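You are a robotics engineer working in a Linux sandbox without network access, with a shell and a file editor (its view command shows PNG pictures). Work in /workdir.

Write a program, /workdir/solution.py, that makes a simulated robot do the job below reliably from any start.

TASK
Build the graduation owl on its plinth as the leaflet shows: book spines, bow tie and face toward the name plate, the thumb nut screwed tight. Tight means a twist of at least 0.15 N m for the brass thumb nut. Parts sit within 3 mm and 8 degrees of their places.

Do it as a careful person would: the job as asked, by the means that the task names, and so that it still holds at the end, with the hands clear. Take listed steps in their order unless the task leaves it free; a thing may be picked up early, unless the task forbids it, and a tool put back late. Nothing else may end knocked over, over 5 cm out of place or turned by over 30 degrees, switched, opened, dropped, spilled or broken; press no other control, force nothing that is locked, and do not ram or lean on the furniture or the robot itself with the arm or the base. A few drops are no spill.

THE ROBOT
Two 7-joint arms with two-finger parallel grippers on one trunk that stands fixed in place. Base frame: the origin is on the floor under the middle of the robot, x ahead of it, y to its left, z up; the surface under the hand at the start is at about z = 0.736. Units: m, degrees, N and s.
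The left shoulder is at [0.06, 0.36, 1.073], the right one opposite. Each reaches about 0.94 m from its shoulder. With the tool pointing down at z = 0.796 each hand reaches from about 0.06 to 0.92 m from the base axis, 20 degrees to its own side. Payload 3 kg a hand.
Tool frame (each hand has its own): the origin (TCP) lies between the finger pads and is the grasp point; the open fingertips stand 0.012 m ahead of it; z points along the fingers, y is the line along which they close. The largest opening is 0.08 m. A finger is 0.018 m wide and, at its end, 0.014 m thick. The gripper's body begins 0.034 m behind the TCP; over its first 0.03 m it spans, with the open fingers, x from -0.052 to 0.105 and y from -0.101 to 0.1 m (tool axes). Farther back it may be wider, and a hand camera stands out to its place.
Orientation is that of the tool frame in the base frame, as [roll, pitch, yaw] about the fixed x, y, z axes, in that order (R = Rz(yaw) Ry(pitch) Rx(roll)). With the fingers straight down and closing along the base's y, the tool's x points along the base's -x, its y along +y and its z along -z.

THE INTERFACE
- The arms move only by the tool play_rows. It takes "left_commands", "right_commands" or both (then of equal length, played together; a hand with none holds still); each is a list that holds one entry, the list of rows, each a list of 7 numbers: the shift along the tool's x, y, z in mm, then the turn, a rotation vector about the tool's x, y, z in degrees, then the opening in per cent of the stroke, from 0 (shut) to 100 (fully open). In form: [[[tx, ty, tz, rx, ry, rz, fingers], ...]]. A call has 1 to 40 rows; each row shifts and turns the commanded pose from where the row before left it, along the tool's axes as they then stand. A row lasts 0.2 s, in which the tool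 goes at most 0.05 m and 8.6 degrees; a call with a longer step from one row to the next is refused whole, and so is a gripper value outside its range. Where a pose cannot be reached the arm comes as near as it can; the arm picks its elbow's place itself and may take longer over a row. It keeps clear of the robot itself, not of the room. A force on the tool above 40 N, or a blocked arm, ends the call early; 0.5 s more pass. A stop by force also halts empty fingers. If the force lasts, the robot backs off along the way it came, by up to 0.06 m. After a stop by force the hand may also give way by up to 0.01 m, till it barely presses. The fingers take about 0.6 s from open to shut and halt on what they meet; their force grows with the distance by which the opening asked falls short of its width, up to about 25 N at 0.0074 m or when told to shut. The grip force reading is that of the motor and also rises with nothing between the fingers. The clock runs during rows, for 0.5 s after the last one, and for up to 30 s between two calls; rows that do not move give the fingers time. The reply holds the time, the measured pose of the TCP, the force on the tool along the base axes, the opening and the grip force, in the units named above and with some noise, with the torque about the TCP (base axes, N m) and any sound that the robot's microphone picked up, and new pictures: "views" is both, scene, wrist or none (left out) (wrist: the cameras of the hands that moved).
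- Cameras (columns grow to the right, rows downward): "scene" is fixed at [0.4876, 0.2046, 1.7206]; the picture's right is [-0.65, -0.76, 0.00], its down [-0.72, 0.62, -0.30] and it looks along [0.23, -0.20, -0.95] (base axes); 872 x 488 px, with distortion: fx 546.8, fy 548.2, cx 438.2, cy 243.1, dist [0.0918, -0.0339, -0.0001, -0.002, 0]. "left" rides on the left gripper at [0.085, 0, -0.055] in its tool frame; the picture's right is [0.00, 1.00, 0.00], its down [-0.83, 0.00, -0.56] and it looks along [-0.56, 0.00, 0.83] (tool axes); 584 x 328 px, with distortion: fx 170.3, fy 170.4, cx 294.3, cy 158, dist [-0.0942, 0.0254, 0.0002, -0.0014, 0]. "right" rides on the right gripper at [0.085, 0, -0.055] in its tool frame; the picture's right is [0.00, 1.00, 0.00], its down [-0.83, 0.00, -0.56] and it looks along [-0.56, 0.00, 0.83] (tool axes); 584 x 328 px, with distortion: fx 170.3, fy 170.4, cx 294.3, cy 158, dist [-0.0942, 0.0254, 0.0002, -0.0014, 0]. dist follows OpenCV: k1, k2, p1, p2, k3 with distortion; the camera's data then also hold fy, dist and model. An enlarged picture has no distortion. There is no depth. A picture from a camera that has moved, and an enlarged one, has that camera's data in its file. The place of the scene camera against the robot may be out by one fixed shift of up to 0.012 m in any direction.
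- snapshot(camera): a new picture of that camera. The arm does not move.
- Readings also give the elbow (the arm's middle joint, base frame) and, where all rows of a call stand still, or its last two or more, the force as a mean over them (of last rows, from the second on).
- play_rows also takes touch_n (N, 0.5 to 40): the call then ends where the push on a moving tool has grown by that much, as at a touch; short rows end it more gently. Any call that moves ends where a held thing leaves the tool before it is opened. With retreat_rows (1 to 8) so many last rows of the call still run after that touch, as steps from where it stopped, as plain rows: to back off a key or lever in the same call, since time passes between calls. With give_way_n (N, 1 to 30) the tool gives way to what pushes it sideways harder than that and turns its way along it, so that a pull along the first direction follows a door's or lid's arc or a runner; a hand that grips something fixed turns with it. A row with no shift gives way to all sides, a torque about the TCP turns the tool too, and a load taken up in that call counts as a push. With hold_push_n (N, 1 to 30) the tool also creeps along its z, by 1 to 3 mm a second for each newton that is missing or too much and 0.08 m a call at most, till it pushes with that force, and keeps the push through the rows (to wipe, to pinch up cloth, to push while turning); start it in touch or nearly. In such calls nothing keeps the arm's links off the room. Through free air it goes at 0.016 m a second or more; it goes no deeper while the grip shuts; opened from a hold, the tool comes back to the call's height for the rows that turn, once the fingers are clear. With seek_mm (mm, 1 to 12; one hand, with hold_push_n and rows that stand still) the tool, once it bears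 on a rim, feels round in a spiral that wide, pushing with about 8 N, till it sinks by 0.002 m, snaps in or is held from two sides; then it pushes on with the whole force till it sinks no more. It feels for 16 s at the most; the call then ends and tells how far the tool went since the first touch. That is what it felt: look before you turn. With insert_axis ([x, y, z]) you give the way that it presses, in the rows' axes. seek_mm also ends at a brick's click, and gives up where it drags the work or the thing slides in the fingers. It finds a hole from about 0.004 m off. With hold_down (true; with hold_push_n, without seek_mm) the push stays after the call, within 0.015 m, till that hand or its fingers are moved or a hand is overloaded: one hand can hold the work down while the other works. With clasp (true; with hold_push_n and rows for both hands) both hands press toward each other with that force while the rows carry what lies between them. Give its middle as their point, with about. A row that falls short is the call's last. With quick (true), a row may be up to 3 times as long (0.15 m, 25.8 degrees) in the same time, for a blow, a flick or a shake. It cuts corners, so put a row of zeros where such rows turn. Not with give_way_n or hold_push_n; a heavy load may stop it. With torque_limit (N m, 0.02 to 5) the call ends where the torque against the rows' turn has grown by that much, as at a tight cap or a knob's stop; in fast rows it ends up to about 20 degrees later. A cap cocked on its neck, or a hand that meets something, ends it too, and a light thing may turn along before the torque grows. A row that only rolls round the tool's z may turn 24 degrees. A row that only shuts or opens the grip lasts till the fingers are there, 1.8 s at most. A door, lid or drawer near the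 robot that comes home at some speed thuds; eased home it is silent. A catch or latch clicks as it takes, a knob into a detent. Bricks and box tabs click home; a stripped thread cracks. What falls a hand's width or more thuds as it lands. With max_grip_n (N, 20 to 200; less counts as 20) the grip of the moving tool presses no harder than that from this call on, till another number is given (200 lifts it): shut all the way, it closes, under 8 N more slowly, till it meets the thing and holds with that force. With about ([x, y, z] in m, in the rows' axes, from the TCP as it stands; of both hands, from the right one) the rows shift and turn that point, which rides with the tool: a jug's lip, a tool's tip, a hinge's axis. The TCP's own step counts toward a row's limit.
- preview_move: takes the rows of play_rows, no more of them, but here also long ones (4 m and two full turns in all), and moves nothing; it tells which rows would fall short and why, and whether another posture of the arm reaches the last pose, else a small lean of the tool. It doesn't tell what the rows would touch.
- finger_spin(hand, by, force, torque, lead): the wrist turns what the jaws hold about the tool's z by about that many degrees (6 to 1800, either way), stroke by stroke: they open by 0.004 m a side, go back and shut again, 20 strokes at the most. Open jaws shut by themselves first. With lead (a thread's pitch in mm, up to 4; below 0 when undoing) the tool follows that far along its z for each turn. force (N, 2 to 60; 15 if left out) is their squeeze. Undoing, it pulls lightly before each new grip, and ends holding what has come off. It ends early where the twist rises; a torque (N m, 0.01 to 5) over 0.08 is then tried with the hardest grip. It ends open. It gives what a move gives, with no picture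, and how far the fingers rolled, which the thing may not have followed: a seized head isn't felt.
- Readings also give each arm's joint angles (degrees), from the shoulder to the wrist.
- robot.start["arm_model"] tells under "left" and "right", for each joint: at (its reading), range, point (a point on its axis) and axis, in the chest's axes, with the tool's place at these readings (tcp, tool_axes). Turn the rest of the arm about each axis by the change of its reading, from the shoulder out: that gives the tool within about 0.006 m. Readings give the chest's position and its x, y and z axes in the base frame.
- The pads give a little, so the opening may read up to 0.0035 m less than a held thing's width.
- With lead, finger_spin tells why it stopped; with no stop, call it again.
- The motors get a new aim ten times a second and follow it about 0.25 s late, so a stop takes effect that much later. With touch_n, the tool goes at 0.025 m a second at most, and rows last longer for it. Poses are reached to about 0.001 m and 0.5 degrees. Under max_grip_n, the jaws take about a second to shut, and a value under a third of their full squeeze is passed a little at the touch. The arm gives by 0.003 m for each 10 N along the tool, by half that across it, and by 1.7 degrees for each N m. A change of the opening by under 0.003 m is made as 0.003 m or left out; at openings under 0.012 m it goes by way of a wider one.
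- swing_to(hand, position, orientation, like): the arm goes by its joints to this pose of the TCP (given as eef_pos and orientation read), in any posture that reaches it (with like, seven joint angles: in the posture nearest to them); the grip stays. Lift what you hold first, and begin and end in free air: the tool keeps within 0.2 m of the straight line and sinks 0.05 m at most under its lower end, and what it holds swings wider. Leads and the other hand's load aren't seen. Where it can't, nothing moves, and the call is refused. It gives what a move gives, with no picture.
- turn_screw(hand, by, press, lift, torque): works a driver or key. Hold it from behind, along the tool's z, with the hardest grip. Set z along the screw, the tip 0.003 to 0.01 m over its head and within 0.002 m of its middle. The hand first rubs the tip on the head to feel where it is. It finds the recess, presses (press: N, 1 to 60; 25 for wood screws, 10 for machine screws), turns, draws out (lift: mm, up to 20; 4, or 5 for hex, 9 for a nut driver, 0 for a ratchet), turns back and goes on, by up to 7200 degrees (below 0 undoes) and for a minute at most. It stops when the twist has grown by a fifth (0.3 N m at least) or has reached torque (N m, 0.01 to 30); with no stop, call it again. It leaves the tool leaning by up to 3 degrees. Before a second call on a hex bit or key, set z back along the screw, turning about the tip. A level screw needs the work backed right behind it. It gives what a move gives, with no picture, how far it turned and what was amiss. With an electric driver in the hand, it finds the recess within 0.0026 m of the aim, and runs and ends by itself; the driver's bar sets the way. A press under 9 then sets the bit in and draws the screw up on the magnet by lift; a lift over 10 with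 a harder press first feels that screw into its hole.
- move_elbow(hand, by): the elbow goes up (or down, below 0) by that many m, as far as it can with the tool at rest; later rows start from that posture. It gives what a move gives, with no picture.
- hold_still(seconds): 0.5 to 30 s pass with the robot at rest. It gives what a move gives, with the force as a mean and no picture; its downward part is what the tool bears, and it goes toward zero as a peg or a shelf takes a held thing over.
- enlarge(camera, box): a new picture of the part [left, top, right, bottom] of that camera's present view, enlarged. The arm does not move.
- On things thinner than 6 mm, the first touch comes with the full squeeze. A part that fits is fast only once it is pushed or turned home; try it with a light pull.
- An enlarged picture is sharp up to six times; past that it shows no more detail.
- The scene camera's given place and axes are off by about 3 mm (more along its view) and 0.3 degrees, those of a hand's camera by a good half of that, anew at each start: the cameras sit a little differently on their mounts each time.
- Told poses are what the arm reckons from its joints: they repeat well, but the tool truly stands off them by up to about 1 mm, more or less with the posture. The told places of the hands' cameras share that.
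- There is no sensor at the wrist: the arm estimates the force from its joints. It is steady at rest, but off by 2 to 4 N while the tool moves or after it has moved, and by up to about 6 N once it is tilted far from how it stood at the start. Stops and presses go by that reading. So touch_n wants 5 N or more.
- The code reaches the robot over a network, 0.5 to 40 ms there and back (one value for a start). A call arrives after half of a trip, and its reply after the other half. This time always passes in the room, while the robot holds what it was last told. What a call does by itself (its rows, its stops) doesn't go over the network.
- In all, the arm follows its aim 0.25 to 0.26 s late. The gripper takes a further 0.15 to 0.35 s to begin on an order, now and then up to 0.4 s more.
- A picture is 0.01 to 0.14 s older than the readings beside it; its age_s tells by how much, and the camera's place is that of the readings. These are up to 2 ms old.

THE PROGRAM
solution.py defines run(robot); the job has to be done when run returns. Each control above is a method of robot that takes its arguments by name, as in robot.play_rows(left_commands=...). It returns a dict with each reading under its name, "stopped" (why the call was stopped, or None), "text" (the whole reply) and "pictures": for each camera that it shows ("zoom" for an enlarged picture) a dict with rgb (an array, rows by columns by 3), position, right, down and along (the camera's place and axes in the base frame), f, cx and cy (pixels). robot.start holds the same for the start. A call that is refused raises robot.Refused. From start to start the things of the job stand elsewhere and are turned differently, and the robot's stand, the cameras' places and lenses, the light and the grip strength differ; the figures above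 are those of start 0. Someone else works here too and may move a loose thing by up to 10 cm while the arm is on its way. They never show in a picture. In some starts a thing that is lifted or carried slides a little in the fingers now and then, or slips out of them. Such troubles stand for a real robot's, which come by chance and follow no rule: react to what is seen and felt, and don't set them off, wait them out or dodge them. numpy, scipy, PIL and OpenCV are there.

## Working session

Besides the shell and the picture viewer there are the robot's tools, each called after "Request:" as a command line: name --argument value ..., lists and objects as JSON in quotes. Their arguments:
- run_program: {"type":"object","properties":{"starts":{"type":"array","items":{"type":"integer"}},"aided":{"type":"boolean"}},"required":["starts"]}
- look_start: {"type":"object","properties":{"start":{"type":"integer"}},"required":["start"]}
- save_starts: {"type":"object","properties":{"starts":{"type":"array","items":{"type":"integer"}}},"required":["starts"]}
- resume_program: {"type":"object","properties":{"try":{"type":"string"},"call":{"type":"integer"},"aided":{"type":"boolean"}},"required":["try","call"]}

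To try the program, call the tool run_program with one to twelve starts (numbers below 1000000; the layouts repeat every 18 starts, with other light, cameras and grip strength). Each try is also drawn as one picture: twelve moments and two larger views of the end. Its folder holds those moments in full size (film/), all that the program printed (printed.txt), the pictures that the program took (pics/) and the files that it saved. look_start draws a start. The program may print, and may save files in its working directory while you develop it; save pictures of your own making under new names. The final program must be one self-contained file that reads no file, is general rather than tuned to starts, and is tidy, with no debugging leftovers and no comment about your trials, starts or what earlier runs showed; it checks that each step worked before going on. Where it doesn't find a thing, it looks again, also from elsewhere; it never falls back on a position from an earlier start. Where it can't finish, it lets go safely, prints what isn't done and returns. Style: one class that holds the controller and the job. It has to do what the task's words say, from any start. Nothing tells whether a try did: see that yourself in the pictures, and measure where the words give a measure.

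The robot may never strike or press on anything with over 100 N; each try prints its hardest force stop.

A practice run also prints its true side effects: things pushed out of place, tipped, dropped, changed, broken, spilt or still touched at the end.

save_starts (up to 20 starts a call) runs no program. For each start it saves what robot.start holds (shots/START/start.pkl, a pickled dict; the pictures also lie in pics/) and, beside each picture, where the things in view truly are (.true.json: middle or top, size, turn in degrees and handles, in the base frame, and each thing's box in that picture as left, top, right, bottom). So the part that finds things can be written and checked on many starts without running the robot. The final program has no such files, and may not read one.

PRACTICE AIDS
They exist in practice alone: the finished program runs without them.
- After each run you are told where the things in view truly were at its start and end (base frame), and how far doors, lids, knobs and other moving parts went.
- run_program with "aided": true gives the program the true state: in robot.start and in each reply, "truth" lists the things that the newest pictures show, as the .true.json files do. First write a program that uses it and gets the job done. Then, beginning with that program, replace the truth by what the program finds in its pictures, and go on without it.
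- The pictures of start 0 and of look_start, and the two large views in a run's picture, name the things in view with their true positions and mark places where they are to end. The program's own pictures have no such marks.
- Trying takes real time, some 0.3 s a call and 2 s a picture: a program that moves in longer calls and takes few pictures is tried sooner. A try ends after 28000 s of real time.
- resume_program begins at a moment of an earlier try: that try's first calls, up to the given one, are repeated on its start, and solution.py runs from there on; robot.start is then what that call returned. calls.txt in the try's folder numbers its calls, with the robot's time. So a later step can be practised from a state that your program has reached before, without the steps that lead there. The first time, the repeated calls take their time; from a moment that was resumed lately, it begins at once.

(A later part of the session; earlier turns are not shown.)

```bash
cd /workdir; cat src/a_geom.py
```

```text
"""Builds the graduation owl on its plinth.

Every thing is a union of painted convex solids. The hand cameras find the things by
their colours and measure them by their edges; a planner picks grips, with regrips where
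they are needed; each part is measured in the hand, set down and checked in its place.
Poses are 4 x 4 matrices in metres; shapes are written in millimetres, angles in degrees.
"""
import itertools
from collections import Counter
from contextlib import suppress
from functools import lru_cache
from types import SimpleNamespace as Record

import cv2
import numpy as np
from numpy.linalg import inv, norm
from scipy import ndimage
from scipy.spatial import ConvexHull
from scipy.spatial.transform import Rotation

MM = 1e-3
X, Y, Z = np.eye(3)
HANDS = ("left", "right")
POST, SLOT = 197, 17  # height of the post; a wing's slot from the body's middle
TAB, BRIDGE = -15.5, 43.6  # a wing's tab from its plate; height of the underside of its bridge

# Hue and its spread, least and most saturation, least and most brightness (the table's is 1).
COLOURS = {
    "red": (1, 9, 0.28, 1, 0.1, 9), "green": (136, 18, 0.16, 0.8, 0.1, 9),
    "blue": (213, 8, 0.28, 0.9, 0.1, 9), "pages": (40, 14, 0.12, 0.33, 0.15, 9),
    "indigo": (233, 10, 0.21, 0.6, 0.08, 9), "belly": (229, 14, 0.1, 0.24, 0.4, 9),
    "orange": (31, 7, 0.5, 0.9, 0.2, 9), "eye": (27, 16, 0.1, 0.5, 0.05, 9),
    "tan": (26, 6, 0.24, 0.55, 0.2, 9), "white": (40, 999, 0, 0.13, 0.6, 9),
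    "black": (0, 999, 0, 0.22, 0.14, 0.58), "brass": (40, 8, 0.5, 1, 0.08, 9),
    "yellow": (43, 10, 0.48, 1, 0.2, 9), "brown": (20, 8, 0.17, 0.58, 0.12, 0.95),
    "plate": (41, 7, 0.35, 0.9, 0.12, 9), "wood": (31, 6, 0.28, 0.66, 0.3, 9),
    "paper": (30, 35, 0.025, 0.16, 0.85, 9), "pad": (0, 999, 0, 0.3, 0, 0.45),
    "steel": (0, 999, 0, 0.15, 0.45, 9), "table": (0, 999, 0, 0.1, 0.5, 9),
    "hole": (0, 1, 9, 9, 9, 9), "any": (0, 1, 9, 9, 9, 9),
}
PAINT = {name: number for number, name in enumerate(COLOURS)}
PALETTE = np.array(list(COLOURS.values()), np.float32)
GLARE = PALETTE * np.float32([1, 1.4, 0.5, 1, 0.5, 1.6])  # the same, allowing for sheen and shade close up
GLARE[PAINT["black"], 5] = 9  # a sheen on black may be as bright as the table in the hand's shadow


# ---------------------------------------------------------------- poses

def shift(x=0.0, y=0.0, z=0.0):
    pose = np.eye(4)
    pose[:3, 3] = x, y, z
    return pose


def at(x=0.0, y=0.0, z=0.0):
    """A shift in millimetres."""
    return shift(x * MM, y * MM, z * MM)


def turn(axis, degrees=1.0):
    pose = np.eye(4)
    pose[:3, :3] = cv2.Rodrigues(np.radians(degrees) * np.asarray(axis, float))[0]
    return pose


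def rotvec(pose):
    return Rotation.from_matrix(pose[..., :3, :3]).as_rotvec(degrees=True)


def gap(a, b):
    """Distance and angle between two poses."""
    cosine = ((a[..., :3, :3] * b[..., :3, :3]).sum((-1, -2)) - 1) / 2
    return (norm(a[..., :3, 3] - b[..., :3, 3], axis=-1),
            np.degrees(np.arccos(np.clip(cosine, -1, 1))))


def near(a, b, distance, degrees):
    way, angle = gap(a, b)
    return (way < distance) & (angle < degrees)


def blend(a, b, share):
    pose = a @ turn(rotvec(inv(a) @ b), share)
    pose[:3, 3] += share * (b[:3, 3] - a[:3, 3])
    return pose


def placed(pose, points):
    return points @ np.swapaxes(pose[..., :3, :3], -1, -2) + pose[..., None, :3, 3]


def unit(vectors):
    return vectors / (norm(vectors, axis=-1, keepdims=True) + 1e-12)


def dot(a, b):
    return (a * b).sum(-1)


def level(pose):
    """The nearest upright pose."""
    return shift(*pose[:3, 3]) @ turn(Z, np.degrees(np.arctan2(pose[1, 0], pose[0, 0])))


# ---------------------------------------------------------------- shapes

def box(x, y, z):
    """Corners of a box; each side is a half width or a (low, high) pair."""
    return np.array(list(itertools.product(*[s if np.ndim(s) else (-s, s) for s in (x, y, z)])), float)


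def lathe(profile, sides=24):
    """Points of a solid of revolution about z, from (radius, height) pairs."""
    angles = np.arange(sides) * 2 * np.pi / sides
    return np.array([(r * np.cos(a), r * np.sin(a), z) for r, z in profile for a in angles])


def solid(paint, points, pitch=1.5):
    """A convex solid: its planes, points all over its skin and, every pitch (0: none), a point on
    its edges with the edge's direction and the normals of the faces that meet there."""
    points = np.asarray(points, float) * MM
    hull = ConvexHull(points)
    faces, rim = hull.equations, []
    for face, (corners, neighbours) in enumerate(zip(hull.simplices, hull.neighbors)):
        for k, other in enumerate(neighbours):
            if pitch and other > face and faces[face, :3] @ faces[other, :3] < 0.9999:
                a, b = points[np.delete(corners, k)]
                count = int(round(norm(b - a) / (pitch * MM)))
                rim += [(a + (b - a) * (i + 0.5) / count, unit(b - a), faces[face, :3], faces[other, :3])
                        for i in range(count)]
    skin, spacing = [], np.clip(np.ptp(points, axis=0).max() / 25, 2.5 * MM, 7 * MM)
    for corners in points[hull.simplices]:
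        count = int(norm(corners - np.roll(corners, 1, 0), axis=1).max() / spacing) + 1
        i, j = np.tril_indices(count + 1)
        skin.append(np.c_[count - i, i - j, j] @ corners / count)
    planes = faces[np.unique(faces.round(5) + 0.0, axis=0, return_index=True)[1]]
    return Record(paint=PAINT[paint], corners=points[hull.vertices], planes=planes,
                  rim=np.reshape(rim, (-1, 4, 3)), skin=np.vstack(skin), volume=hull.volume)


def shape(*solids):
    corners = np.vstack([s.corners for s in solids])
    middle = (corners.min(0) + corners.max(0)) / 2
    return Record(solids=solids, corners=corners[ConvexHull(corners).vertices], middle=middle,
                  radius=norm(corners - middle, axis=1).max(),
                  planes=np.vstack([s.planes for s in solids]).astype(np.float32),
                  ends=np.cumsum([0] + [len(s.planes) for s in solids]),
                  rim=np.vstack([s.rim for s in solids]), skin=np.vstack([s.skin for s in solids]))


def joined(things):
    """One shape made of (shape, pose) pairs."""
    return shape(*[solid(list(PAINT)[piece.paint], placed(pose, piece.corners) / MM, 3 * bool(len(piece.rim)))
                   for form, pose in things for piece in form.solids])


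def bore(height):
    """The square hole for the post, drawn as a plug."""
    return solid("hole", box(5.33, 5.33, (-0.05, height + 0.05)), 0.7)


def book_shape(paint, x, y):
    return shape(solid(paint, box(x, y, (14, 16))), solid(paint, box(x, y, (0, 2)), 4),
                 solid(paint, box(x, (-y, 2.7 - y), (2, 14))),
                 solid("pages", box(x - 1.5, (2.7 - y, y - 1.5), (2, 14)), 0), bore(16))


def body_shape():
    profile = [(20.5, 0), (24.9, 7), (26.8, 16), (27.5, 26), (26.3, 40), (23.1, 52)]
    radii, heights = np.transpose(profile)
    x, z = (lathe([(1, 0), (0.7, 0), (0.35, 0)], 16)[:, :2] * (18.8, 21.6) + (0, 26)).T
    belly = np.c_[x, -np.sqrt((np.interp(z, heights, radii) + 0.7) ** 2 - x ** 2), z]
    return shape(solid("indigo", lathe(profile, 32), 2), solid("belly", belly, 4), bore(52),
                 *[solid("orange", box(4.5, (-27, -18), (0, 5)) + 8.5 * side * X, 0) for side in (1, -1)],
                 *[solid("hole", box(1.8, 5.3, (50, 52.05)) + SLOT * side * X, 0.7) for side in (1, -1)])


def head_shape():
    profile = [(19, 0), (25.2, 6), (27.4, 14), (27.5, 24), (26, 33), (20.1, 40)]
    eye = lathe([(11.5, -21), (11.5, -28.3)], 16)[:, [0, 2, 1]] + 22 * Z
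    return shape(solid("indigo", lathe(profile, 32), 2), bore(40),
                 *[solid("eye", placed(turn(Z, 24 * side), eye), 3) for side in (1, -1)],
                 solid("orange", [(-4, -26, 15), (4, -26, 15), (0, -26, 8), (0, -34, 12)], 0))


def wing_shape():
    half = np.array([(2.1, 0.2), (11.9, 10.4), (17.9, 29.4), (13.5, 44.6), (10.5, 46.5)])
    outline = np.vstack([half, half * (-1, 1)])
    bevel = (outline - (0, 23)) * (0.953, 0.964) + (0, 23)
    plate = [(side * x, y, z) for side in (1, -1) for x, edge in ((2.6, outline), (3.4, bevel)) for y, z in edge]
    tab = np.vstack([box(1.5, 5, (32.6, BRIDGE)), box(0.9, 4.4, (29.5, 29.5))]) + TAB * X
    return shape(solid("tan", plate, 1), solid("tan", box((TAB - 1.5, -3.4), 5, (BRIDGE, 46.3)), 0.7),
                 solid("tan", tab, 0.7))


def collar_shape():
    loop = np.vstack([box((2.9, 2.9), (-27.5, -23.7), (3.9, 8.1)), box((14, 14), (-27.5, -23.7), (0, 12))])
    return shape(solid("red", box(2.9, (-28.4, -13.3), (3.4, 8.6))), bore(12),
                 solid("white", lathe([(13.6, 0), (13.6, 12)], 32)),
                 *[solid("red", loop * (side, 1, 1)) for side in (1, -1)])


def board_shape():
    return shape(solid("black", box(27.9, 27.9, (12, 16))), solid("black", lathe([(18.5, 0), (18.5, 12)]), 3),
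                 bore(16))


def tassel_shape():
    return shape(solid("brass", lathe([(10.4, 0), (10.4, 6)]), 1),
                 solid("any", lathe([(3.5, -0.05), (3.5, 6.05)], 16), 1),
                 solid("yellow", lathe([(2, 10), (2, 43)], 12)[:, [2, 1, 0]] + 3 * Z),
                 solid("yellow", lathe([(3, -5), (5.1, 3), (1.5, 5.5)], 12) + 46.5 * X, 3),
                 solid("yellow", lathe([(5.1, -26), (5.5, -9), (3, -5)], 12) + 46.5 * X, 3))


def plinth_shape():
    return shape(solid("brown", box(54.7, 42.1, (0, 14)), 3), solid("plate", box(30, (-43, -42), (1.5, 12)), 0),
                 solid("any", box(5, 5, (14, 176)), 3),
                 solid("any", np.vstack([box(5, 5, (176, 176)), box(2.8, 2.8, (180, 180))]), 1),
                 solid("brass", lathe([(2.95, 180), (2.95, 195.6), (2, POST)], 16), 0.7))


def stand_shape():
    towers = [np.array((SLOT * side, -30, 0)) for side in (1, -1)]
    return shape(solid("wood", box(37.3, 64.6, (0, 8.5)), 3), solid("wood", box(22.5, (-41.8, -18.2), (8.5, 40)), 3),
                 solid("wood", lathe([(8.9, 8.5), (8.9, 46)], 16) + (-20, 35, 0), 3),
                 *[solid("wood", box(5.95, 9.4, (40, 58)) + tower, 1) for tower in towers],
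                 *[solid("any", box(2.9, 6.3, (57, 58.05)) + tower, 1) for tower in towers])


def leaflet_shape():
    return shape(solid("paper", np.vstack([box(210, (0, 2), (0, 0)), box(210, (143, 145), (262, 262))]), 6))


@lru_cache(None)
def hand_shape(opening):
    """The gripper with its camera in the tool's axes, for an opening in millimetres."""
    y = opening / 2
    pad = box(9.5, (y, y + 14.5), (-6.5, 12))
    finger = np.vstack([box(10.5, (y + 8, y + 16), (-6, -6)), box(10.5, (y + 12, y + 26), (-34, -22))])
    pieces = [piece * (1, side, 1) for piece in (pad, finger) for side in (1, -1)] + [
        np.vstack([box(18, 102, (-34, -34)), box(29, 106, (-111, -100))]), box((-52, -28), 17, (-82, -46)),
        [(x, s, -z) for x, z in ((75, 63), (96, 51.5), (111, 70), (91, 83)) for s in (-14, 14)],
        np.vstack([box((25, 25), 6, (-104, -91)), box((80, 80), 6, (-82, -71))]),
        lathe([(46, -111), (46, -250)], 12), box(22, (-95, -40), (-150, -112))]
    return shape(*[solid("any", piece, 0) for piece in pieces])


@lru_cache(None)
def fingers_shape(opening):
    """As much of the gripper as its own camera sees."""
    return shape(*hand_shape(opening).solids[:5])


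def pad_shape(opening):
    """The faces of the two fingertips that the hand's camera sees, by which it is calibrated."""
    y = opening / 2
    form = shape(*[solid(paint, box((0, 9.8), (y + a, y + b), (-6.4, 9.1)) * (1, side, 1), 0.5)
                   for side in (1, -1) for paint, a, b in (("pad", 0, 9.3), ("steel", 9.3, 14.2))])
    x, across, z = form.rim[:, 0].T / MM
    form.rim = form.rim[(x > 9.7) & (abs(across) > y + 2) & (z > -5)]
    return form


def resting_poses(form):
    """The ways in which a shape can lie on a table at height zero, the upright one first."""
    matter = [s for s in form.solids if s.paint < PAINT["hole"]]
    centre = np.average([s.corners.mean(0) for s in matter], 0, [s.volume for s in matter])
    faces = ConvexHull(form.corners).equations
    height = -(faces @ np.r_[centre, 1])
    feet = centre + faces[:, :3] * height[:, None]
    stable = (feet @ faces[:, :3].T + faces[:, 3]).max(1) < 1e-6
    downs = [-Z]
    for down in faces[stable][np.argsort(height[stable]), :3]:
        if max(np.dot(downs, down)) < 0.9:
            downs.append(down)
    poses = [turn(unit(np.cross(down, -Z) + 1e-6 * Y), np.degrees(np.arccos(-down[2]))) for down in downs]
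    return [shift(z=-placed(pose, form.corners)[:, 2].min()) @ pose for pose in poses]


def cast(things, origin, rays):
    """Casts rays at (shape, pose) pairs: how far each gets, in its own length, and the paint
    (-1: nothing) and the normal that it meets."""
    reach = np.full(len(rays), np.inf)
    paint, normal = np.full(len(rays), -1), np.zeros((len(rays), 3))
    for form, pose in things:
        start, ways = (origin - pose[:3, 3]) @ pose[:3, :3], rays @ pose[:3, :3]
        along = unit(ways) @ (form.middle - start)
        close = np.flatnonzero(norm(form.middle - start) ** 2 - along ** 2 < form.radius ** 2)
        if not len(close):
            continue
        slope = form.planes[:, :3] @ ways[close].T.astype(np.float32) + np.float32(1e-12)
        meet = -(form.planes @ np.r_[start, 1]).astype(np.float32)[:, None] / slope
        enter, leave = np.where(slope < 0, meet, 0), np.where(slope < 0, np.inf, meet)
        for piece, a, b in zip(form.solids, form.ends, form.ends[1:]):
            first = enter[a:b].max(0)
            hit = np.flatnonzero((first > 0) & (first < leave[a:b].min(0)) & (first < reach[close]))
            reach[close[hit]], paint[close[hit]] = first[hit], piece.paint
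            normal[close[hit]] = piece.planes[enter[a:b, hit].argmax(0), :3] @ pose[:3, :3].T
    return reach, paint, normal


SHAPES = {
    "leaflet": leaflet_shape(), "plinth": plinth_shape(), "stand": stand_shape(),
    "red book": book_shape("red", 42, 27.9), "green book": book_shape("green", 38, 26.9),
    "blue book": book_shape("blue", 34, 25.9), "body": body_shape(), "head": head_shape(),
    "mortarboard": board_shape(), "tassel": tassel_shape(),
    "nut": shape(solid("brass", lathe([(12.45, 0), (12.45, 10.9), (8.95, 14.9)]), 1)),
    "collar": collar_shape(), "wing": wing_shape(),
}
SHAPES["second wing"] = SHAPES["wing"]
FIXTURES = ("leaflet", "plinth", "stand")
RESTS = {name: [np.eye(4)] if name in FIXTURES else resting_poses(form) for name, form in SHAPES.items()}
LOOK_ALIKE = {"plinth": 180, "red book": 180, "green book": 180, "blue book": 180, "body": 180, "head": 90}
SYMMETRY = {"mortarboard": 90, "nut": 15}
PEG = at(-20, 35, 46)  # the tassel's place on the stand

CELL = 2.5 * MM
GRID = np.dstack(np.mgrid[0.35:1.15:CELL, -0.65:0.8:CELL])
FAINT, FOUND, SURE = 0.55, 0.75, 1.05  # grades of a fit
```

```bash
cd /workdir; cat src/e_plan.py
```

```text
# ---------------------------------------------------------------- reach and clearance

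DOWN = turn(Y, 180)  # fingers down, the camera toward -x
SIDE = {"left": 1, "right": -1}
OTHER = {"left": "right", "right": "left"}
HIGH = 1.04  # a height of the tool that clears all that stands on the table
PARK = {hand: shift(0.41, 0.38 * SIDE[hand], HIGH) @ DOWN for hand in HANDS}
PALM = shape(*hand_shape(0).solids[4:])
FOREARM = shape(solid("any", np.vstack([lathe([(50, -115), (50, 115)], 8)[:, [0, 2, 1]], lathe([(58, -390)], 8)]), 0))


def forearm_pose(shoulder, tools):
    """Where the forearm of an arm with its elbow up is for tool poses: at the wrist, y along
    the wrist's hinge and z pointing away from the elbow."""
    upper, lower = 0.3266, 0.3928
    axis = tools[..., :3, 2]
    hub = tools[..., :3, 3] - 0.207 * axis - shoulder
    hinge = unit(np.cross(Z, hub))
    for _ in range(6):
        wrist = hub - 0.088 * unit(np.cross(axis, hinge))
        span, plane = norm(wrist, axis=-1), unit(np.cross(Z, wrist))
        dip = np.arccos(np.clip((span ** 2 + lower ** 2 - upper ** 2) / (2 * span * lower), -1, 1)) + 0.2116
        along = unit(wrist) * np.cos(dip)[..., None] + unit(np.cross(plane, wrist)) * np.sin(dip)[..., None]
        straight = np.clip(dot(along, axis), 0, 1)[..., None] ** 2  # near a straight wrist the elbow helps out
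        hinge = unit(np.cross(along, axis) + 0.8 * straight * plane + 0.3 * hinge)
    poses, across = np.array(tools), unit(np.cross(hinge, along))
    poses[..., :3, :] = np.stack([across, np.cross(along, across), along, wrist + shoulder], -1)
    return poses


def crowding(hand, joints, wall):
    """How near joints are to the other hand at rest or to a wall on the left; over 1 is too near."""
    apart = norm(joints[..., :2] - PARK[OTHER[hand]][:2, 3], axis=-1)
    return np.maximum((0.45 - apart) / 0.17, (joints[..., 1] + 0.18 - wall) / 0.06)


def strain(hand, shoulder, tools, wall):
    """How hard tool poses are for an arm: 0 is easy, infinite is out of reach or crowded."""
    arm = forearm_pose(shoulder, tools)
    hinge, along, wrist = (arm[..., :3, k] for k in (1, 2, 3))
    axis, point = tools[..., :3, 2], tools[..., :3, 3]
    span, out = norm(wrist - shoulder, axis=-1), unit(np.cross(axis, hinge))
    twist = np.degrees(np.arccos(np.clip(dot(hinge, unit(np.cross(Z, wrist - shoulder))), -1, 1)))
    flex = np.degrees(np.arctan2(dot(np.cross(along, axis), hinge), dot(along, axis)))
    roll = SIDE[hand] * np.degrees(np.arctan2(-dot(tools[..., :3, 1], out), -dot(tools[..., :3, 0], out)))
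    joints = np.array([point - 0.06 * axis, point - 0.207 * axis, wrist])
    used = [(span - 0.64) / 0.074, (0.4 - span) / 0.12, (twist - 45) / 85, (abs(flex - 73) - 48) / 50,
            (abs((roll + 225) % 360 - 180) - 120) / 36, crowding(hand, joints, wall).max(0)]
    used = np.maximum(used, 0)
    cocked = np.maximum(axis[..., 2] - along[..., 2] + 0.05, 0) * np.maximum(dot(along, axis), 0)
    return np.where(used.max(0) < 1, (2 * used ** 3 + 6 * used ** 12).sum(0) + 9 * cocked, np.inf)


def kinematics(model, angles):
    """The tool's pose, and a point and the axis of each joint, for joint angles; in the chest's axes."""
    link, points, axes = np.eye(4), [], []
    for point, axis, angle in zip(np.array(model["point"]), np.array(model["axis"]), angles - model["at"]):
        points.append(link[:3, :3] @ point + link[:3, 3])
        axes.append(link[:3, :3] @ axis)
        link = link @ shift(*point) @ turn(axis, angle) @ shift(*-point)
    tool = shift(*model["tcp"])
    tool[:3, :3] = np.transpose(model["tool_axes"])
    return link @ tool, np.array(points), np.array(axes)


def rehearse(model, angles, way):
    """Follows tool poses with the least motion of the joints, as the arm does. Gives, for each pose,
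    the miss, how near (in degrees) each joint is to its end, and the place of the elbow."""
    angles, (low, high) = np.array(angles, float), np.transpose(model["range"])
    misses, spare, elbows = [], [], []
    for goal in way:
        for _ in range(3):
            tool, points, axes = kinematics(model, angles)
            rates = np.r_[np.cross(axes, tool[:3, 3] - points).T, 0.3 * axes.T]
            miss = np.r_[goal[:3, 3] - tool[:3, 3], 0.3 * np.radians(rotvec(goal @ inv(tool)))]
            angles += np.degrees(rates.T @ np.linalg.solve(rates @ rates.T + 2e-4 * np.eye(6), miss))
        misses.append(norm(miss))
        spare.append(np.minimum(angles - low, high - angles))
        elbows.append(points[3])
    return np.array(misses), np.array(spare), np.array(elbows)


def tilt_of(tool):
    """The turn about a level axis that leans the tool from straight down, as a rotation vector."""
    return unit(np.cross(-Z, tool[:3, 2])) * np.degrees(np.arccos(np.clip(-tool[2, 2], -1, 1)))


def swings(start, goal):
    """The two straight ways between tool poses, spinning one way round or the other, in small steps."""
    first, last = tilt_of(start), tilt_of(goal)
    upright = turn(-first) @ shift(*-start[:3, 3]) @ start
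    short = rotvec(turn(-last) @ goal @ inv(upright))[2]
    for spin in (short, short - np.copysign(360, short)):
        count = 2 * int(max(gap(start, goal)[0] / 0.04, np.hypot(spin, norm(last - first)) / 7.5) + 1)
        yield np.array([shift(*(start[:3, 3] + s * (goal[:3, 3] - start[:3, 3]))) @ turn(first + s * (last - first))
                        @ turn(Z, s * spin) @ upright for s in np.linspace(0, 1, count + 1)])


def summit(things):
    """The highest point of (shape, pose) pairs over each small patch of the table."""
    points = np.vstack([placed(pose, form.skin) for form, pose in things])
    points = points[np.argsort(-points[:, 2])]
    return points[np.unique(np.round(points[:, :2] / (2 * MM)) @ (1, 4096), return_index=True)[1]]


def rise_needed(things, cloud, floor, margin):
    """How far (shape, pose) pairs have to go up (below 0: may go down) to stay above a floor and
    above a cloud of points, keeping a margin."""
    need = -np.inf
    for form, pose in things:
        corners = placed(pose, form.corners)
        need = max(need, floor + margin - corners[:, 2].min())
        nearby = under(cloud, corners, margin)
        for piece in form.solids:
            points = under(nearby, placed(pose, piece.corners), margin)
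            if len(points):
                normals = piece.planes[:, :3] @ pose[:3, :3].T
                slope = normals[:, 2:] + 1e-9
                meet = (normals @ (points - pose[:3, 3]).T + piece.planes[:, 3:] - margin) / slope
                first, last = meet[slope[:, 0] > 0].max(0), meet[slope[:, 0] < 0].min(0)
                need = last.max(where=last > first, initial=need)
    return need


def under(cloud, corners, margin):
    low, high = corners.min(0) - margin, corners.max(0) + margin
    x, y = cloud[:, 0], cloud[:, 1]
    return cloud[(x > low[0]) & (x < high[0]) & (y > low[1]) & (y < high[1])]


# ---------------------------------------------------------------- grips and seats

def grip(yaw, lean, height, width, out=0.0, ahead=3.0, cost=0.0, skew=np.eye(4)):
    """A grip on a part. The fingers close along the part's y, turned by yaw, on a point at that
    height, out from its axis and ahead of the TCP. They lean about that line (above 0: the
    camera goes up). Opened, they clear its width."""
    pose = at(z=height) @ skew @ turn(Z, yaw) @ at(out) @ DOWN @ turn(Y, lean) @ at(z=-ahead)
    return Record(pose=pose, width=width, cost=cost + (lean < -20))


def pinches(height, width, skew):
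    """Grips from all sides that are good only for moving a part to a better place."""
    return [grip(yaw, lean, height, width, cost=3, skew=skew) for yaw in (0, 180) for lean in range(0, 360, 20)]


def grips_for(name):
    upper = [-70, -50, -32, -18, 0, 20, 35, 43, 50, 70]
    leans, axial = upper + [-90, 90] + [180 - lean for lean in upper], turn(X, 90)
    if "book" in name:
        length, width = np.ptp(SHAPES[name].corners, axis=0)[:2] / MM
        sides = [(0, width, 31, 0, 0), (90, length, 17, 3, 1)][:1 + (length < 77)]
        return [grip(yaw + half, lean, 8, span, out, ahead, cost) for yaw, span, end, ahead, cost in sides
                for half in (0, 180) for lean in leans for out in (-end, 0, end) if out * lean * (180 - lean) >= 0]
    if name == "body":
        return pinches(26, 52, axial) + [grip(yaw, lean, 30 if abs(lean) < 90 else 24, 55, 0, 4, abs(lean) / 100)
                                         for yaw in range(0, 360, 20) for lean in leans]
    if name == "head":
        return pinches(20, 40, axial) + [grip(yaw + half, lean, 22, 56, 0, 4, 2 * (abs(yaw) > 20) + abs(lean) / 100)
                                         for half in (90, 270) for yaw in (0, 16, -16, 60, -60) for lean in leans]
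    if name == "collar":
        return ([grip(yaw + half, lean, 6, 27.2) for half in (90, 270) for yaw in (0, 14, -14, 28, -28) for lean in leans]
                + [grip(yaw, lean, 6, 42, cost=3, skew=at(y=-7.4)) for yaw in (0, 180) for lean in leans]
                + pinches(6, 12, axial))
    if name == "mortarboard":
        return [grip(yaw, lean, 14, 56, out, cost=abs(lean) / 100) for yaw in range(0, 360, 90) for lean in leans
                for out in (-17, 0, 17) if out * lean * (180 - lean) > 0 or not out]
    if name == "tassel":
        return [grip(yaw + half, lean, 3, 20.8, -0.15 * np.sign(lean) * max(0, 45 - abs(lean)),
                     cost=min(abs(lean) / 15, 5) + abs(yaw) / 100) for half in (0, 180)
                for yaw in (0, 20, -20, 40, -40) for lean in range(-180, 180, 15)] + pinches(3, 6, axial)
    if name == "nut":
        return pinches(7.5, 15, axial) + [grip(yaw, lean, 5, 25) for yaw in range(0, 360, 15) for lean in leans]
    if name == "plinth":
        return [grip(yaw, lean, 168, 10, ahead=2, cost=abs(lean) / 30) for yaw in range(0, 360, 90)
                for lean in (-40, -20, 0, 20, 40)]
    skews = [(np.eye(4), 0)] + [(turn(axis, 15), 3) for axis in (X, -X, Z, -Z)]
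    return ([grip(yaw, lean, 29.4, 36, out * (abs(lean) > 30), 4, cost, skew)
             for yaw, out in ((0, 2), (180, -2)) for lean in range(-114, 121, 12) for skew, cost in skews]
            + pinches(37, 20.4, at(-6.8) @ turn(Z, 90)) + pinches(23.3, 46.3, axial))


def clear_of_table(name, grips):
    """The grips, and raised copies of those whose fingertips would touch the table as the part rests on it."""
    keep, ups = (1.5 if name == "tassel" or "wing" in name else 2.5) * MM, np.array(RESTS[name])[:, 2]
    for grip in grips:
        tips = placed(grip.pose, box(9.5, grip.width / 2, (-6.5, 12)) * MM)
        lifts = np.maximum(0, keep - (tips @ ups[:, :3].T).min(0) - ups[:, 3])
        _, tilted, steep = (ups[:, :3] @ grip.pose[:3, :3]).T
        offered = (steep < -0.55) & (abs(tilted) < 0.1)
        for lift in {tuple(lift) for lift in (lifts[:, None] * ups[:, :3] + 0.0)[offered]} or [(0, 0, 0)]:
            yield Record(pose=shift(*lift) @ grip.pose, width=grip.width, cost=grip.cost)


GRIPS = {name: list(clear_of_table(name, grips_for(name))) for name in SHAPES if name not in ("leaflet", "stand")}
HOOKS = [turn(Z, yaw) @ at(SLOT - TAB, 0, -BRIDGE) for yaw in (0, 180)]  # wings in a pair of slots
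SEATS = {  # the parts' places on the plinth, in the leaflet's order
    "red book": [at(z=14)], "green book": [at(z=30)], "blue book": [at(z=46)], "body": [at(z=62)],
    "wing": [at(z=114) @ hook for hook in HOOKS], "second wing": [at(z=114) @ hook for hook in HOOKS],
    "collar": [at(z=114)], "head": [at(z=126)],
    "mortarboard": [at(z=166) @ turn(Z, yaw) for yaw in range(0, 360, 90)],
    "tassel": [at(z=182) @ turn(Z, -20)],
    "nut": [at(z=188) @ turn(Z, yaw) for yaw in range(0, 360, 30)],
}
FALLS = dict.fromkeys(("wing", "second wing", "tassel", "nut"), 0.3)  # the fall in mm that costs 1, else 3
PLAY = {"wing": 10, "second wing": 10, "nut": 20}  # by how many degrees a seated part may seem to be off, else 7
OWL = {name: seats[name == "second wing"] for name, seats in SEATS.items()}


@lru_cache(None)
def seating_grips(name):
    """The grips by which a part can be taken all the way to its place on the owl."""
    before = list(OWL)[:list(OWL).index(name)]
    cloud = summit([(SHAPES["plinth"], np.eye(4))] + [(SHAPES[part], OWL[part]) for part in before])
    return [grip for grip in GRIPS[name] if (name != "nut" or grip.pose[2, 2] < -0.999) and all(
        rise_needed([(hand_shape(min(80, round(grip.width + extra))), OWL[name] @ grip.pose)], cloud, 0, MM)
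        < 2 * FALLS.get(name, 3) * MM for extra in (0, 12))]


def cheapest_route(first, stops, last, gripping, regrip=7.0):
    """The cheapest chain of grips from a start over up to three stops to an end. first holds a cost
    for each grip, stops and last a row of them for each place. Gives the cost and, for each
    move, the grip and the place at which it ends."""
    holding, links = [first], []
    for _ in range(3 if len(stops) else 0):
        arrive = holding[-1] + stops
        leave = arrive.min(1)[:, None] + stops + gripping + regrip
        holding.append(leave.min(0))
        links.append((arrive.argmin(1), leave.argmin(0)))
    totals = np.array(holding)[:, None] + last
    moves, end, choice = np.unravel_index(totals.argmin(), totals.shape)
    route = [(choice, end)]
    for came_with, came_from in reversed(links[:moves]):
        stop = came_from[route[0][0]]
        route.insert(0, (came_with[stop], stop))
    return totals.min(), route
```

```bash
cd /workdir; sed -n 1,460p src/f_job.py
```

```text
# ---------------------------------------------------------------- the job

STATIONS = [[(0.55, 0.33), (0.68, 0.2), (0.55, -0.28), (0.68, -0.08), (0.55, 0.02)],
            [(0.72, -0.24), (0.52, -0.12), (0.73, 0.07), (0.52, 0.16), (0.72, 0.34), (0.58, 0.48)]]
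POST_MARKS = [box(6, 6, (176, POST)) * MM, box(55, 42, (0, 14)) * MM]  # what to zoom in on
SLOT_MARKS = [box(22, 12, (52.5, 53)) * MM]
HOOK_MARKS = [box(24, (-42, -18), (58.5, 59)) * MM]
STILL = [0.0] * 6
TOUCH = 9  # N
SNUG, TWIST = 0.05, 0.22  # N m: the nut has come down; it is tight, with a margin
PITCH, FLAT = 1, 45  # mm a turn of the thread; degrees from one flat of the nut to the next
PRESS = 8  # mm by which the hand is sent too low, to press with about 16 N
AWKWARD = 40  # the cost of a plan above which things are rearranged first


class OwlBuilder:
    """Moves the arms, keeps track of the things and builds the owl. A step that fails raises RuntimeError."""

    def __init__(self, robot):
        self.robot, self.reading, self.troubles = robot, robot.start, (RuntimeError, robot.Refused)
        self.chest = shift(*robot.start["chest position"])
        self.arms = {hand: Record(model=model, shoulder=self.chest[:3, 3] + model["point"][1], aim=self.tool(hand),
                                  jaws=80, picture=None, mount=None, offset=np.zeros(3), tint=None)
                     for hand, model in robot.start["arm_model"].items() if hand in HANDS}
        self.known = {}  # poses of the things
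        self.built = {}  # poses of the mounted parts on the plinth
        self.handled = set()  # things that have been in a hand
        self.suspects = set()  # things that have been looked for anew in this step
        self.tried = Counter()  # how often each grip has been tried in this step
        self.owl = SHAPES["plinth"]  # the plinth and the mounted parts as one shape
        self.tight = False
        self.held = None
        self.table = None
        self.wall = 0.55  # the room is free at least this far to the left
        self.sites = []  # places where the table is known to be, since things have lain there
        self.clutter = np.zeros((0, 3))
        self.seats = dict(SEATS)

    # ------------------------------------------------------------ moving

    def tool(self, hand):
        pose = shift(*self.reading[hand + "_eef_pos"])
        pose[:3, :3] = Rotation.from_euler("xyz", self.reading[hand + "_orientation"], degrees=True).as_matrix()
        return pose

    def opening(self, hand):
        return self.reading[hand + "_opening"] / MM

    def effort(self, hand, tools):
        return strain(hand, self.arms[hand].shoulder, tools, self.wall)

    def play(self, hand, rows, **options):
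        """Plays rows of shifts and turns, with the opening that the fingers are meant to have."""
        rows = [[float(value) for value in (*row, self.arms[hand].jaws / 0.8)] for row in rows]
        for first in range(0, len(rows), 40):
            self.reading = self.robot.play_rows(**{hand + "_commands": [rows[first:first + 40]]}, **options)
            if self.reading["stopped"]:
                break

    def follow(self, hand, path, pace=45, **options):
        """Moves a hand along poses, by at most pace millimetres a row. Tells whether it got there."""
        arm = self.arms[hand]
        poses = [blend(arm.aim, self.tool(hand), 0.5) if len(path) else arm.aim]
        for goal in path:
            start, (way, angle) = poses[-1], gap(poses[-1], goal)
            count = int(max(way / (pace * MM), angle / 8.4)) + 1
            poses += [blend(start, goal, (k + 1) / count) for k in range(count)]
        steps = [inv(a) @ b for a, b in zip(poses, poses[1:])]
        self.play(hand, [[*step[:3, 3] / MM, *rotvec(step)] for step in steps] + [STILL] * 2, **options)
        arrived = not self.reading["stopped"] and near(self.tool(hand), poses[-1], 4 * MM, 3)
        arm.aim = poses[-1] if arrived else self.tool(hand)
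        if self.held:
            self.note(self.held.name, self.tool(self.held.hand) @ self.held.pose)
            if "left the tool" in str(self.reading["stopped"]) or self.opening(self.held.hand) < 0.5 * self.held.width:
                name, self.held = self.held.name, None
                self.forget(name)
                raise RuntimeError(f"the {name} has slipped out of the hand")
        return arrived

    def reach(self, hand, path, **options):
        if not self.follow(hand, path, **options):
            raise RuntimeError(f"the {hand} hand did not get there ({self.reading['stopped'] or 'out of reach'})")

    def set_jaws(self, hand, opening):
        self.arms[hand].jaws = min(opening, 80)
        for _ in range(3):
            before = self.opening(hand)
            self.follow(hand, [])
            if min(abs(self.opening(hand) - other) for other in (before, self.arms[hand].jaws)) < 1.5:
                return

    def arm_at(self, hand, tool, opening):
        return [(hand_shape(min(round(opening), 80)), tool), (FOREARM, forearm_pose(self.arms[hand].shoulder, tool))]

    def headroom(self, hand, tools, margin=12 * MM):
        """For each tool pose, the lowest height over it at which the arm and its load are clear."""
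        if not self.table:
            return np.full(len(tools), HIGH)
        cloud, load = self.cloud(self.held and self.held.name), [self.held] * bool(self.held)
        opening = max(self.opening(hand), self.arms[hand].jaws)
        return np.array([tool[2, 3] + max(0, rise_needed(
            self.arm_at(hand, tool, opening) + [(SHAPES[held.name], tool @ held.pose) for held in load],
            cloud, self.table.z, margin)) for tool in tools])

    def toil(self, hand, way):
        """What it costs an arm to follow tool poses from its present posture."""
        miss, spare, elbows = rehearse(self.arms[hand].model, self.reading[hand + "_joint angles"], inv(self.chest) @ way)
        joints = np.array([placed(self.chest, elbows), way[:, :3, 3], way[:, :3, 3] - 0.207 * way[:, :3, 2]])
        crowded = crowding(hand, joints, self.wall).max(0)
        if crowded.max() > max(1.2, crowded[0] + 0.1):
            return np.inf
        return len(way) / 15 + miss.max() / (3 * MM) + max(0, 10 - spare.min()) / 4

    def best_way(self, hand, goal):
        """The easiest of a few ways from where a hand is to a pose, and its cost."""
        options = []
        for way in swings(self.tool(hand), goal):
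            bowed = way.copy()
            bowed[:, :2, 3] += (np.sin(np.linspace(0, np.pi, len(way)))[:, None] ** 2
                                * ((0.62, 0.2 * SIDE[hand]) - way[len(way) // 2, :2, 3]))
            options += [(self.toil(hand, way[::2]), way), (self.toil(hand, bowed[::2]) + 1 + 40 / len(way), bowed)]
            if options[0][0] < 2.5:
                break
        return min(options, key=lambda option: option[0])

    def travel(self, hand, goal):
        """Takes a hand to a pose over all that is in the way; the other hand makes room."""
        if goal is not PARK[hand]:
            self.park(OTHER[hand])
        cost, way = self.best_way(hand, goal)
        if cost > 10:
            self.unwind(hand)
            cost, way = self.best_way(hand, goal)
        if cost > 30:
            raise RuntimeError(f"the {hand} hand has no free way")
        floor = ndimage.maximum_filter1d(self.headroom(hand, way), 5)
        way[:, 2, 3] = np.minimum(np.maximum.accumulate(floor), np.maximum.accumulate(floor[::-1])[::-1])
        self.reach(hand, [way[0], *way[::2], way[-1], goal], pace=40 if way[:, 1, 3].max() < self.wall - 0.16 else 20)
        self.raise_elbow(hand)

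    def unwind(self, hand):
        """Lifts a hand and swings its arm back into the posture that it started in."""
        self.follow(hand, [shift(z=HIGH + 0.03 - self.tool(hand)[2, 3]) @ self.tool(hand)])
        if self.tool(hand)[2, 3] > HIGH - 0.04:
            self.reading = self.robot.swing_to(hand=hand, position=[0.56, 0.22 * SIDE[hand], HIGH + 0.03],
                                               orientation=[180, 0, 180], like=self.arms[hand].model["at"])
            self.arms[hand].aim = self.tool(hand)

    def raise_elbow(self, hand):
        """Brings an elbow that has swung far to a side back up, while the wrist is well bent."""
        angles = np.array(self.reading[hand + "_joint angles"])
        points = kinematics(self.arms[hand].model, angles)[1]
        line, elbow = points[4] - points[1], points[3] - points[1]
        if unit(np.cross(line, elbow)) @ unit(np.cross(line, Z)) < 0.9 and angles[5] > 35:
            with suppress(self.robot.Refused):
                self.reading = self.robot.move_elbow(hand=hand, by=0.25)
            self.follow(hand, [self.arms[hand].aim])

    def park(self, hand):
        if not near(self.tool(hand), PARK[hand], 0.02, 10):
            self.travel(hand, PARK[hand])

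    # ------------------------------------------------------------ looking

    def things(self, *but):
        return [(SHAPES[name], pose) for name, pose in self.known.items() if name not in but]

    def single_out(self, name):
        """The shape of a loose thing, and all the other things; the plinth takes its parts along."""
        return (self.owl, self.things(name, *self.built)) if name == "plinth" else (SHAPES.get(name), self.things(name))

    def cloud(self, but):
        """The tops of all that is on the table but for one loose thing."""
        return np.vstack([summit(self.single_out(but)[1]), self.clutter])

    def view(self, hand, picture, palette=PALETTE):
        arm, tool = self.arms[hand], self.tool(hand)
        screens = [(fingers_shape(round(self.opening(hand))), tool)]
        return make_view(picture, tool[:3, :3] @ arm.offset, screens, arm.tint, palette)

    def overview(self, hand, sharp=True):
        """All that a hand's camera sees."""
        tiles = [self.robot.enlarge(camera=hand, box=[x, y, x + 220, y + 124])["pictures"]["zoom"]
                 for y in (0, 112) for x in (0, 182, 364) if sharp]
        return self.view(hand, panorama(self.robot.snapshot(camera=hand)["pictures"][hand], tiles))

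    def pixels(self, hand, tool, points):
        """Where points lie in the whole picture of a hand's camera, for a pose of its tool."""
        arm = self.arms[hand]
        rays = placed(inv(tool @ shift(*arm.offset) @ arm.mount), points)
        rays[:, 2] = np.maximum(rays[:, 2], 0.4 * norm(rays, axis=1))
        return lens(arm.picture, rays)

    def zoom(self, hand, points, palette=GLARE):
        """An enlarged view of the surroundings of some points."""
        size = np.array(self.arms[hand].picture["rgb"].shape[1::-1])
        pixels = np.clip(self.pixels(hand, self.tool(hand), points), 0, size)
        extent = size * np.clip(((np.ptp(pixels, axis=0) * 1.1 + 16) / size).max(), 0.17, 1)
        corner = np.clip((pixels.min(0) + pixels.max(0) - extent) / 2, 0, size - extent)
        frame = [int(value) for value in (*corner, *(corner + extent))]
        picture = self.robot.enlarge(camera=hand, box=frame)["pictures"]["zoom"]
        return self.view(hand, dict(picture, rgb=unclipped(picture["rgb"])), palette)

    def close_up(self, hand, name, palette=GLARE):
        return self.zoom(hand, placed(self.known[name], SHAPES[name].corners), palette)

    def calibrate(self, hand):
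        """Learns how a camera sits on its hand from where it sees the fingertips."""
        arm = self.arms[hand]
        self.set_jaws(hand, 24)
        arm.picture, tool = self.robot.snapshot(camera=hand)["pictures"][hand], self.tool(hand)
        camera = np.eye(4)
        camera[:3] = np.transpose([arm.picture[key] for key in ("right", "down", "along", "position")])
        arm.mount, arm.tint = inv(tool) @ camera, make_view(panorama(arm.picture)).tint
        pads = pad_shape(self.opening(hand))
        view = self.zoom(hand, placed(tool, pads.corners))
        view.screens = []
        seen, share = max((fit(pads, tool @ at(0, y, z), [view], (3, 3, 3, 0.01, 0.01, 0.01), reach=3 * MM)
                           for y in (-2, 0, 2) for z in (-2, 0, 2)), key=lambda pair: pair[1])
        if share > 0.2:
            arm.offset = -(inv(tool) @ seen)[:3, 3]
        self.set_jaws(hand, 80)

    def note(self, name, pose):
        """Keeps a measured pose; the mounted parts go with the plinth."""
        self.known[name] = pose
        if name in self.built:
            self.built[name] = inv(self.known["plinth"]) @ pose
        self.known.update({part: self.known["plinth"] @ seat for part, seat in self.built.items()})

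    def forget(self, name):
        for lost in [name, *(self.built if name == "plinth" else ())]:
            self.known.pop(lost, None)

    def shift_table(self, rise):
        """Corrects the height of the table and of what rests on it."""
        for name, pose in list(self.known.items()):
            if abs(placed(pose, SHAPES[name].corners)[:, 2].min() - self.table.z) < 0.1 * MM:
                self.note(name, shift(z=rise) @ pose)
        self.table.z += rise

    def survey(self, *wanted):
        """Looks over the table till the wanted things are found, from more places if need be."""
        views = []
        for stations in STATIONS:
            for x, y in stations:
                hand = self.held.hand if self.held else "left" if y > 0.05 else "right"
                if np.isfinite(self.effort(hand, shift(x, y, HIGH) @ DOWN)):
                    self.arms[hand].jaws = 0 if self.held else 80
                    self.travel(hand, shift(x, y, HIGH) @ DOWN)
                    if self.arms[hand].picture is None:
                        self.calibrate(hand)
                    views.append(self.overview(hand))
                    views[-1].screens += [(SHAPES[self.held.name], self.known[self.held.name])] if self.held else []
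            height = self.table.z if self.table else table_height(views)
            if height is None:
                continue
            self.table = map_table(views, height)
            doubtful = self.identify(views)
            self.note_room(doubtful)
            for name in doubtful:
                self.examine(name)
            if all(name in self.known for name in ("plinth", *wanted)):
                return
        if "plinth" not in self.known:
            raise RuntimeError("the plinth is not to be seen")

    def identify(self, views):
        """Finds the things in views of the table. Gives those that want a closer look."""
        doubtful = []
        for name in set(self.known) - {"leaflet", self.held and self.held.name, *self.built}:
            (form, others), pose = self.single_out(name), self.known[name]
            closest = best_views(views, pose[:3, 3])
            if norm(closest[0].position - pose[:3, 3]) < 0.48:
                quality, pose = grade(form, pose, closest, others, (3, 3, 0.01, 0.01, 0.01, 5))
                self.note(name, pose)
                if quality < FOUND:
                    self.forget(name)
        for name in SHAPES:
            if name not in self.known and name not in self.built:
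                quality, pose = self.find(name, views)
                if quality > FAINT:
                    form, others = self.single_out(name)
                    pose, lead = facing(name, form, pose, views, others) if name in LOOK_ALIKE else (pose, np.inf)
                    self.note(name, settle(name, pose, self.table.z))
                    doubtful += [name] * bool(name != "leaflet" and (quality < 0.95 or lead < 200))
        return doubtful

    def find(self, name, views):
        """The best candidate for a thing and its grade."""
        if name == "leaflet":
            return find_leaflet(views, self.table.z)
        (form, others), found, guesses = self.single_out(name), [(-1, None)], []
        if name == "tassel" and "stand" in self.known:
            guesses += [self.known["stand"] @ PEG @ turn(Z, yaw) for yaw in range(0, 360, 10)]
        if name in self.handled and name in SEATS and "plinth" in self.known:
            step = 10 if name == "tassel" else 180 if "wing" in name else 90
            guesses += [self.known["plinth"] @ turn(Z, yaw) @ OWL[name] @ at(z=4 * (name == "nut"))
                        for yaw in range(0, SYMMETRY.get(name, 360), step)]
        if guesses:
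            found.append(locate(name, guesses, best_views(views, guesses[-1][:3, 3], 5), others, 3 * MM))
        for rests, handicap in ((RESTS[name][:1], 0), (RESTS[name][1:], 0.1)):
            if rests and max(quality for quality, _ in found) < (SURE if name in self.handled else FOUND + 0.05):
                quality, pose = search(name, form, views, self.table, self.known, rests)
                found.append((quality - handicap, pose))
        return max(found, key=lambda pair: pair[0])

    def note_room(self, doubtful):
        """Takes what covers the table and is none of the known things for a low obstacle, higher
        in its middle, and the room for free to a little beyond the things that are sure."""
        unknown = self.table.covered & (widen(relief(self.things()), 15 * MM) == 0)
        unknown = ndimage.binary_opening(unknown, np.ones((9, 9)))
        heights = np.where(ndimage.distance_transform_edt(unknown) * CELL > 28 * MM, 50, 32)
        self.clutter = np.dstack([GRID, self.table.z + heights * MM])[unknown][::3]
        for form, pose in self.things("leaflet", *doubtful):
            if pose[2, 3] < self.table.z + 0.05:
                self.wall = max(self.wall, placed(pose, form.corners)[:, 1].max() + 0.23)
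                self.sites.append(pose[:2, 3])

    def hidden(self, hand, tool, points, *but):
        """The share of some points that a hand's camera would not see from a pose of its tool."""
        arm = self.arms[hand]
        things = [(fingers_shape(round(self.opening(hand))), tool), *self.things(*but, self.held and self.held.name)]
        if self.held:
            things.append((SHAPES[self.held.name], tool @ self.held.pose))
        eye, pixels = (tool @ arm.mount)[:3, 3], self.pixels(hand, tool, points)
        outside = ((pixels < 10) | (pixels > np.array(arm.picture["rgb"].shape[1::-1]) - 10)).any(1)
        return (outside | (cast(things, eye, points - eye)[0] < 0.99)).mean()

    def look_at(self, name, bearing, dip=45):
        """A close view of a thing, as nearly as can be from a bearing in its own axes or the opposite one."""
        form, pose = SHAPES[name], self.known[name]
        points, middle = placed(pose, form.corners), placed(pose, form.middle[None])[0]
        wanted, options = (level(pose) @ turn(Z, bearing))[:3, 1], []
        for hand in [self.held.hand] if self.held else HANDS:
            arm = self.arms[hand]
            back = shift(*-placed(arm.mount, np.array([(0, -0.2, 1)]) * (0.12 + 1.3 * form.radius))[0])
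            tools = np.array([shift(*middle) @ turn(Z, yaw) @ DOWN @ turn(Y, dip - 67) @ back for yaw in range(0, 360, 15)])
            tools = tools[np.isfinite(self.effort(hand, tools))]
            for tool, height in zip(tools, self.headroom(hand, tools, 20 * MM)):
                rise = height - tool[2, 3]
                tool = shift(z=rise) @ tool
                options.append((self.effort(hand, tool) + 4 * abs(tool[:3, 1] @ wanted) + 30 * rise
                                + 10 * self.hidden(hand, tool, points, name, *self.built)
                                + 3 * gap(tool, arm.aim)[0] + gap(tool, arm.aim)[1] / 100, hand, tool))
        cost, hand, tool = min(options, key=lambda option: option[0], default=(np.inf, None, None))
        if not np.isfinite(cost):
            return []
        self.travel(hand, tool)
        return [self.close_up(hand, name, PALETTE)]

    def examine(self, name):
        """Measures a thing from two sides, and forgets it if it is not there."""
        views = self.look_at(name, 30) + self.look_at(name, -30)
        if not views:
            return
        form, pose = SHAPES[name], self.known[name]
        guesses = [pose @ turn(Z, yaw) for yaw in (-20, 0, 20)]
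        if "wing" in name or name == "collar":
            guesses += turned_about(name, placed(pose, form.solids[0].corners).mean(0)[:2], self.table.z, RESTS[name])
        quality, pose = locate(name, guesses, views, self.things(name), 6 * MM)
        if quality < FOUND:
            self.forget(name)
            return
        self.note(name, settle(name, pose, self.table.z))

    def measure(self, name, views, slack=(4, 4, 1, 0.5, 0.5, 10), turns=(0,)):
        """Measures a thing near its known place."""
        form, others = SHAPES[name], self.things(name)
        starts = [self.known[name] @ turn(Z, yaw) for yaw in turns]
        quality, pose = max((grade(form, start, views, others, slack) for start in starts), key=lambda pair: pair[0])
        if quality < SURE:
            start = sweep(form, starts, views, 10 * MM, others)[0][1]
            quality, pose = max((quality, pose), grade(form, start, views, others, slack), key=lambda pair: pair[0])
        if quality < FOUND:
            raise RuntimeError(f"the {name} is not where it was")
        self.note(name, pose)

    def check_surroundings(self, hand, point):
        """Makes sure that the loose things round a point have not been moved."""
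        view = self.overview(hand, sharp=False)
        for name in set(self.known) - {"leaflet", *self.built, *self.suspects}:
            (form, others), pose = self.single_out(name), self.known[name]
            score, area = colour_score(form, pose, view, box(1, 1, 0)[::2] * 2 * MM, others)
            if norm(pose[:3, 3] - point) < 0.22 and area > form.radius ** 2 / 3 and score.max() < -0.3 * area:
                if grade(form, pose, [self.close_up(hand, name)], others, (3, 3, 1, 1, 1, 5))[0] < FOUND / 2:
                    self.suspects.add(name)
                    raise RuntimeError(f"the {name} is not where it was")

    def screened(self, hand, tool, name, pose):
        """The share of a thing at a pose that other things hide from a hand's camera."""
        eye, skin = (tool @ self.arms[hand].mount)[:3, 3], SHAPES[name].skin
        return (cast(self.single_out(name)[1], eye, placed(pose, skin[::len(skin) // 150]) - eye)[0] < 0.95).mean()

    def check_grasp(self):
        """Measures the thing in the hand. Tells whether it has stayed put since the last look."""
        held = self.held
        form, tool, others = SHAPES[held.name], self.tool(held.hand), self.things(held.name)
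        if self.screened(held.hand, tool, held.name, tool @ held.pose) > 0.4:
            return True
        views = [self.close_up(held.hand, held.name)]

        def attempt(start, slack):
            quality, pose = grade(form, tool @ start, views, others, slack, 3 * MM, tool)
            return quality, inv(tool) @ pose

        quality, pose = attempt(held.prior, (1, 1, 1, 1.5, 3, 2))
        if quality < held.quality - 0.15 or not near(pose, held.prior, 1.5 * MM, 3):
            sinks = [shift(*-tool[2, :3] * depth * MM) for depth in (0, 4, 8)]
            starts = [pose] + [sink @ turn(Y, angle) @ held.prior for sink in sinks for angle in (-24, -12, 0, 12, 24)]
            loose, slid = max((attempt(start, (4, 1, 4, 4, 12, 4)) for start in starts), key=lambda pair: pair[0])
            if loose > max(quality, FOUND - 0.1) + 0.1:
                quality, pose, held.prior = loose, slid, slid
        held.quality = quality
        if quality < FAINT:
            raise RuntimeError(f"the {held.name} has turned in the hand")
        tip, degrees = (at(TAB, 0, 30), 6) if "wing" in held.name else (np.eye(4), 2.5)
        steady, held.pose = near(pose @ tip, held.pose @ tip, 1.2 * MM, degrees), pose
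        self.note(held.name, tool @ pose)
        return steady

    def sight(self, over, name, marks):
        """Measures a thing from two places beside a pose of the loaded hand, with the same turn of
        the hand, and then takes the hand there. Each of the marks is a set of points to zoom in on."""
        hand, views, rays = self.held.hand, [], []
        tool, spot = over @ inv(self.held.pose), placed(self.known[name], marks[0])
        tools = np.array([shift(*move * MM) @ tool for move in lathe([(35, 15), (60, 15), (85, 25), (60, 50)], 12)])
        tools[:, 2, 3] = self.headroom(hand, tools)
        eyes = (tools @ self.arms[hand].mount)[:, :3, 3] - spot.mean(0)
        costs = (self.effort(hand, tools) + 20 * norm(eyes, axis=1)
                 + [15 * self.hidden(hand, option, spot, name) for option in tools])
        for _ in range(2):
            best = np.argmin(costs + sum(12 * np.maximum(0.7 - norm(unit(eyes) - ray, axis=1), 0) for ray in rays))
            rays.append(unit(eyes[best]))
            self.travel(hand, tools[best])
            for mark in marks:
                views.append(self.zoom(hand, placed(self.known[name], mark)))
                views[-1].screens.append((SHAPES[self.held.name], self.known[self.held.name]))
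        self.measure(name, views, (3, 3, 2, 0.2, 0.2, 4))
        self.check_grasp()
        return views

    # ------------------------------------------------------------ planning

    def elbow_room(self, hand, tool, width, cloud):
        """What it costs to have the hand at a pose among other things, and how wide it may open there."""
        for cost, extra, margin in ((0, 14, 7), (2, 11, 4), (5, 8, 1.5)):
            if rise_needed(self.arm_at(hand, tool, width + extra), cloud, self.table.z - margin * MM, margin * MM) <= 0:
                return cost, width + extra
        return np.inf, width + extra

    def fall(self, hand, tool, width, cloud, margin=3):
        """How far above a pose the hand has to stop and let go, to keep its palm clear by a margin."""
        return max(0, rise_needed([(PALM, tool)], cloud, self.table.z, margin * MM), *(
            rise_needed(self.arm_at(hand, tool, opening), cloud, self.table.z, MM) for opening in (width, width + 12)))

    def contortion(self, hand, tool):
        """What it costs an arm to come down to a tool pose from its first posture; 0 if no joint nears its end."""
```

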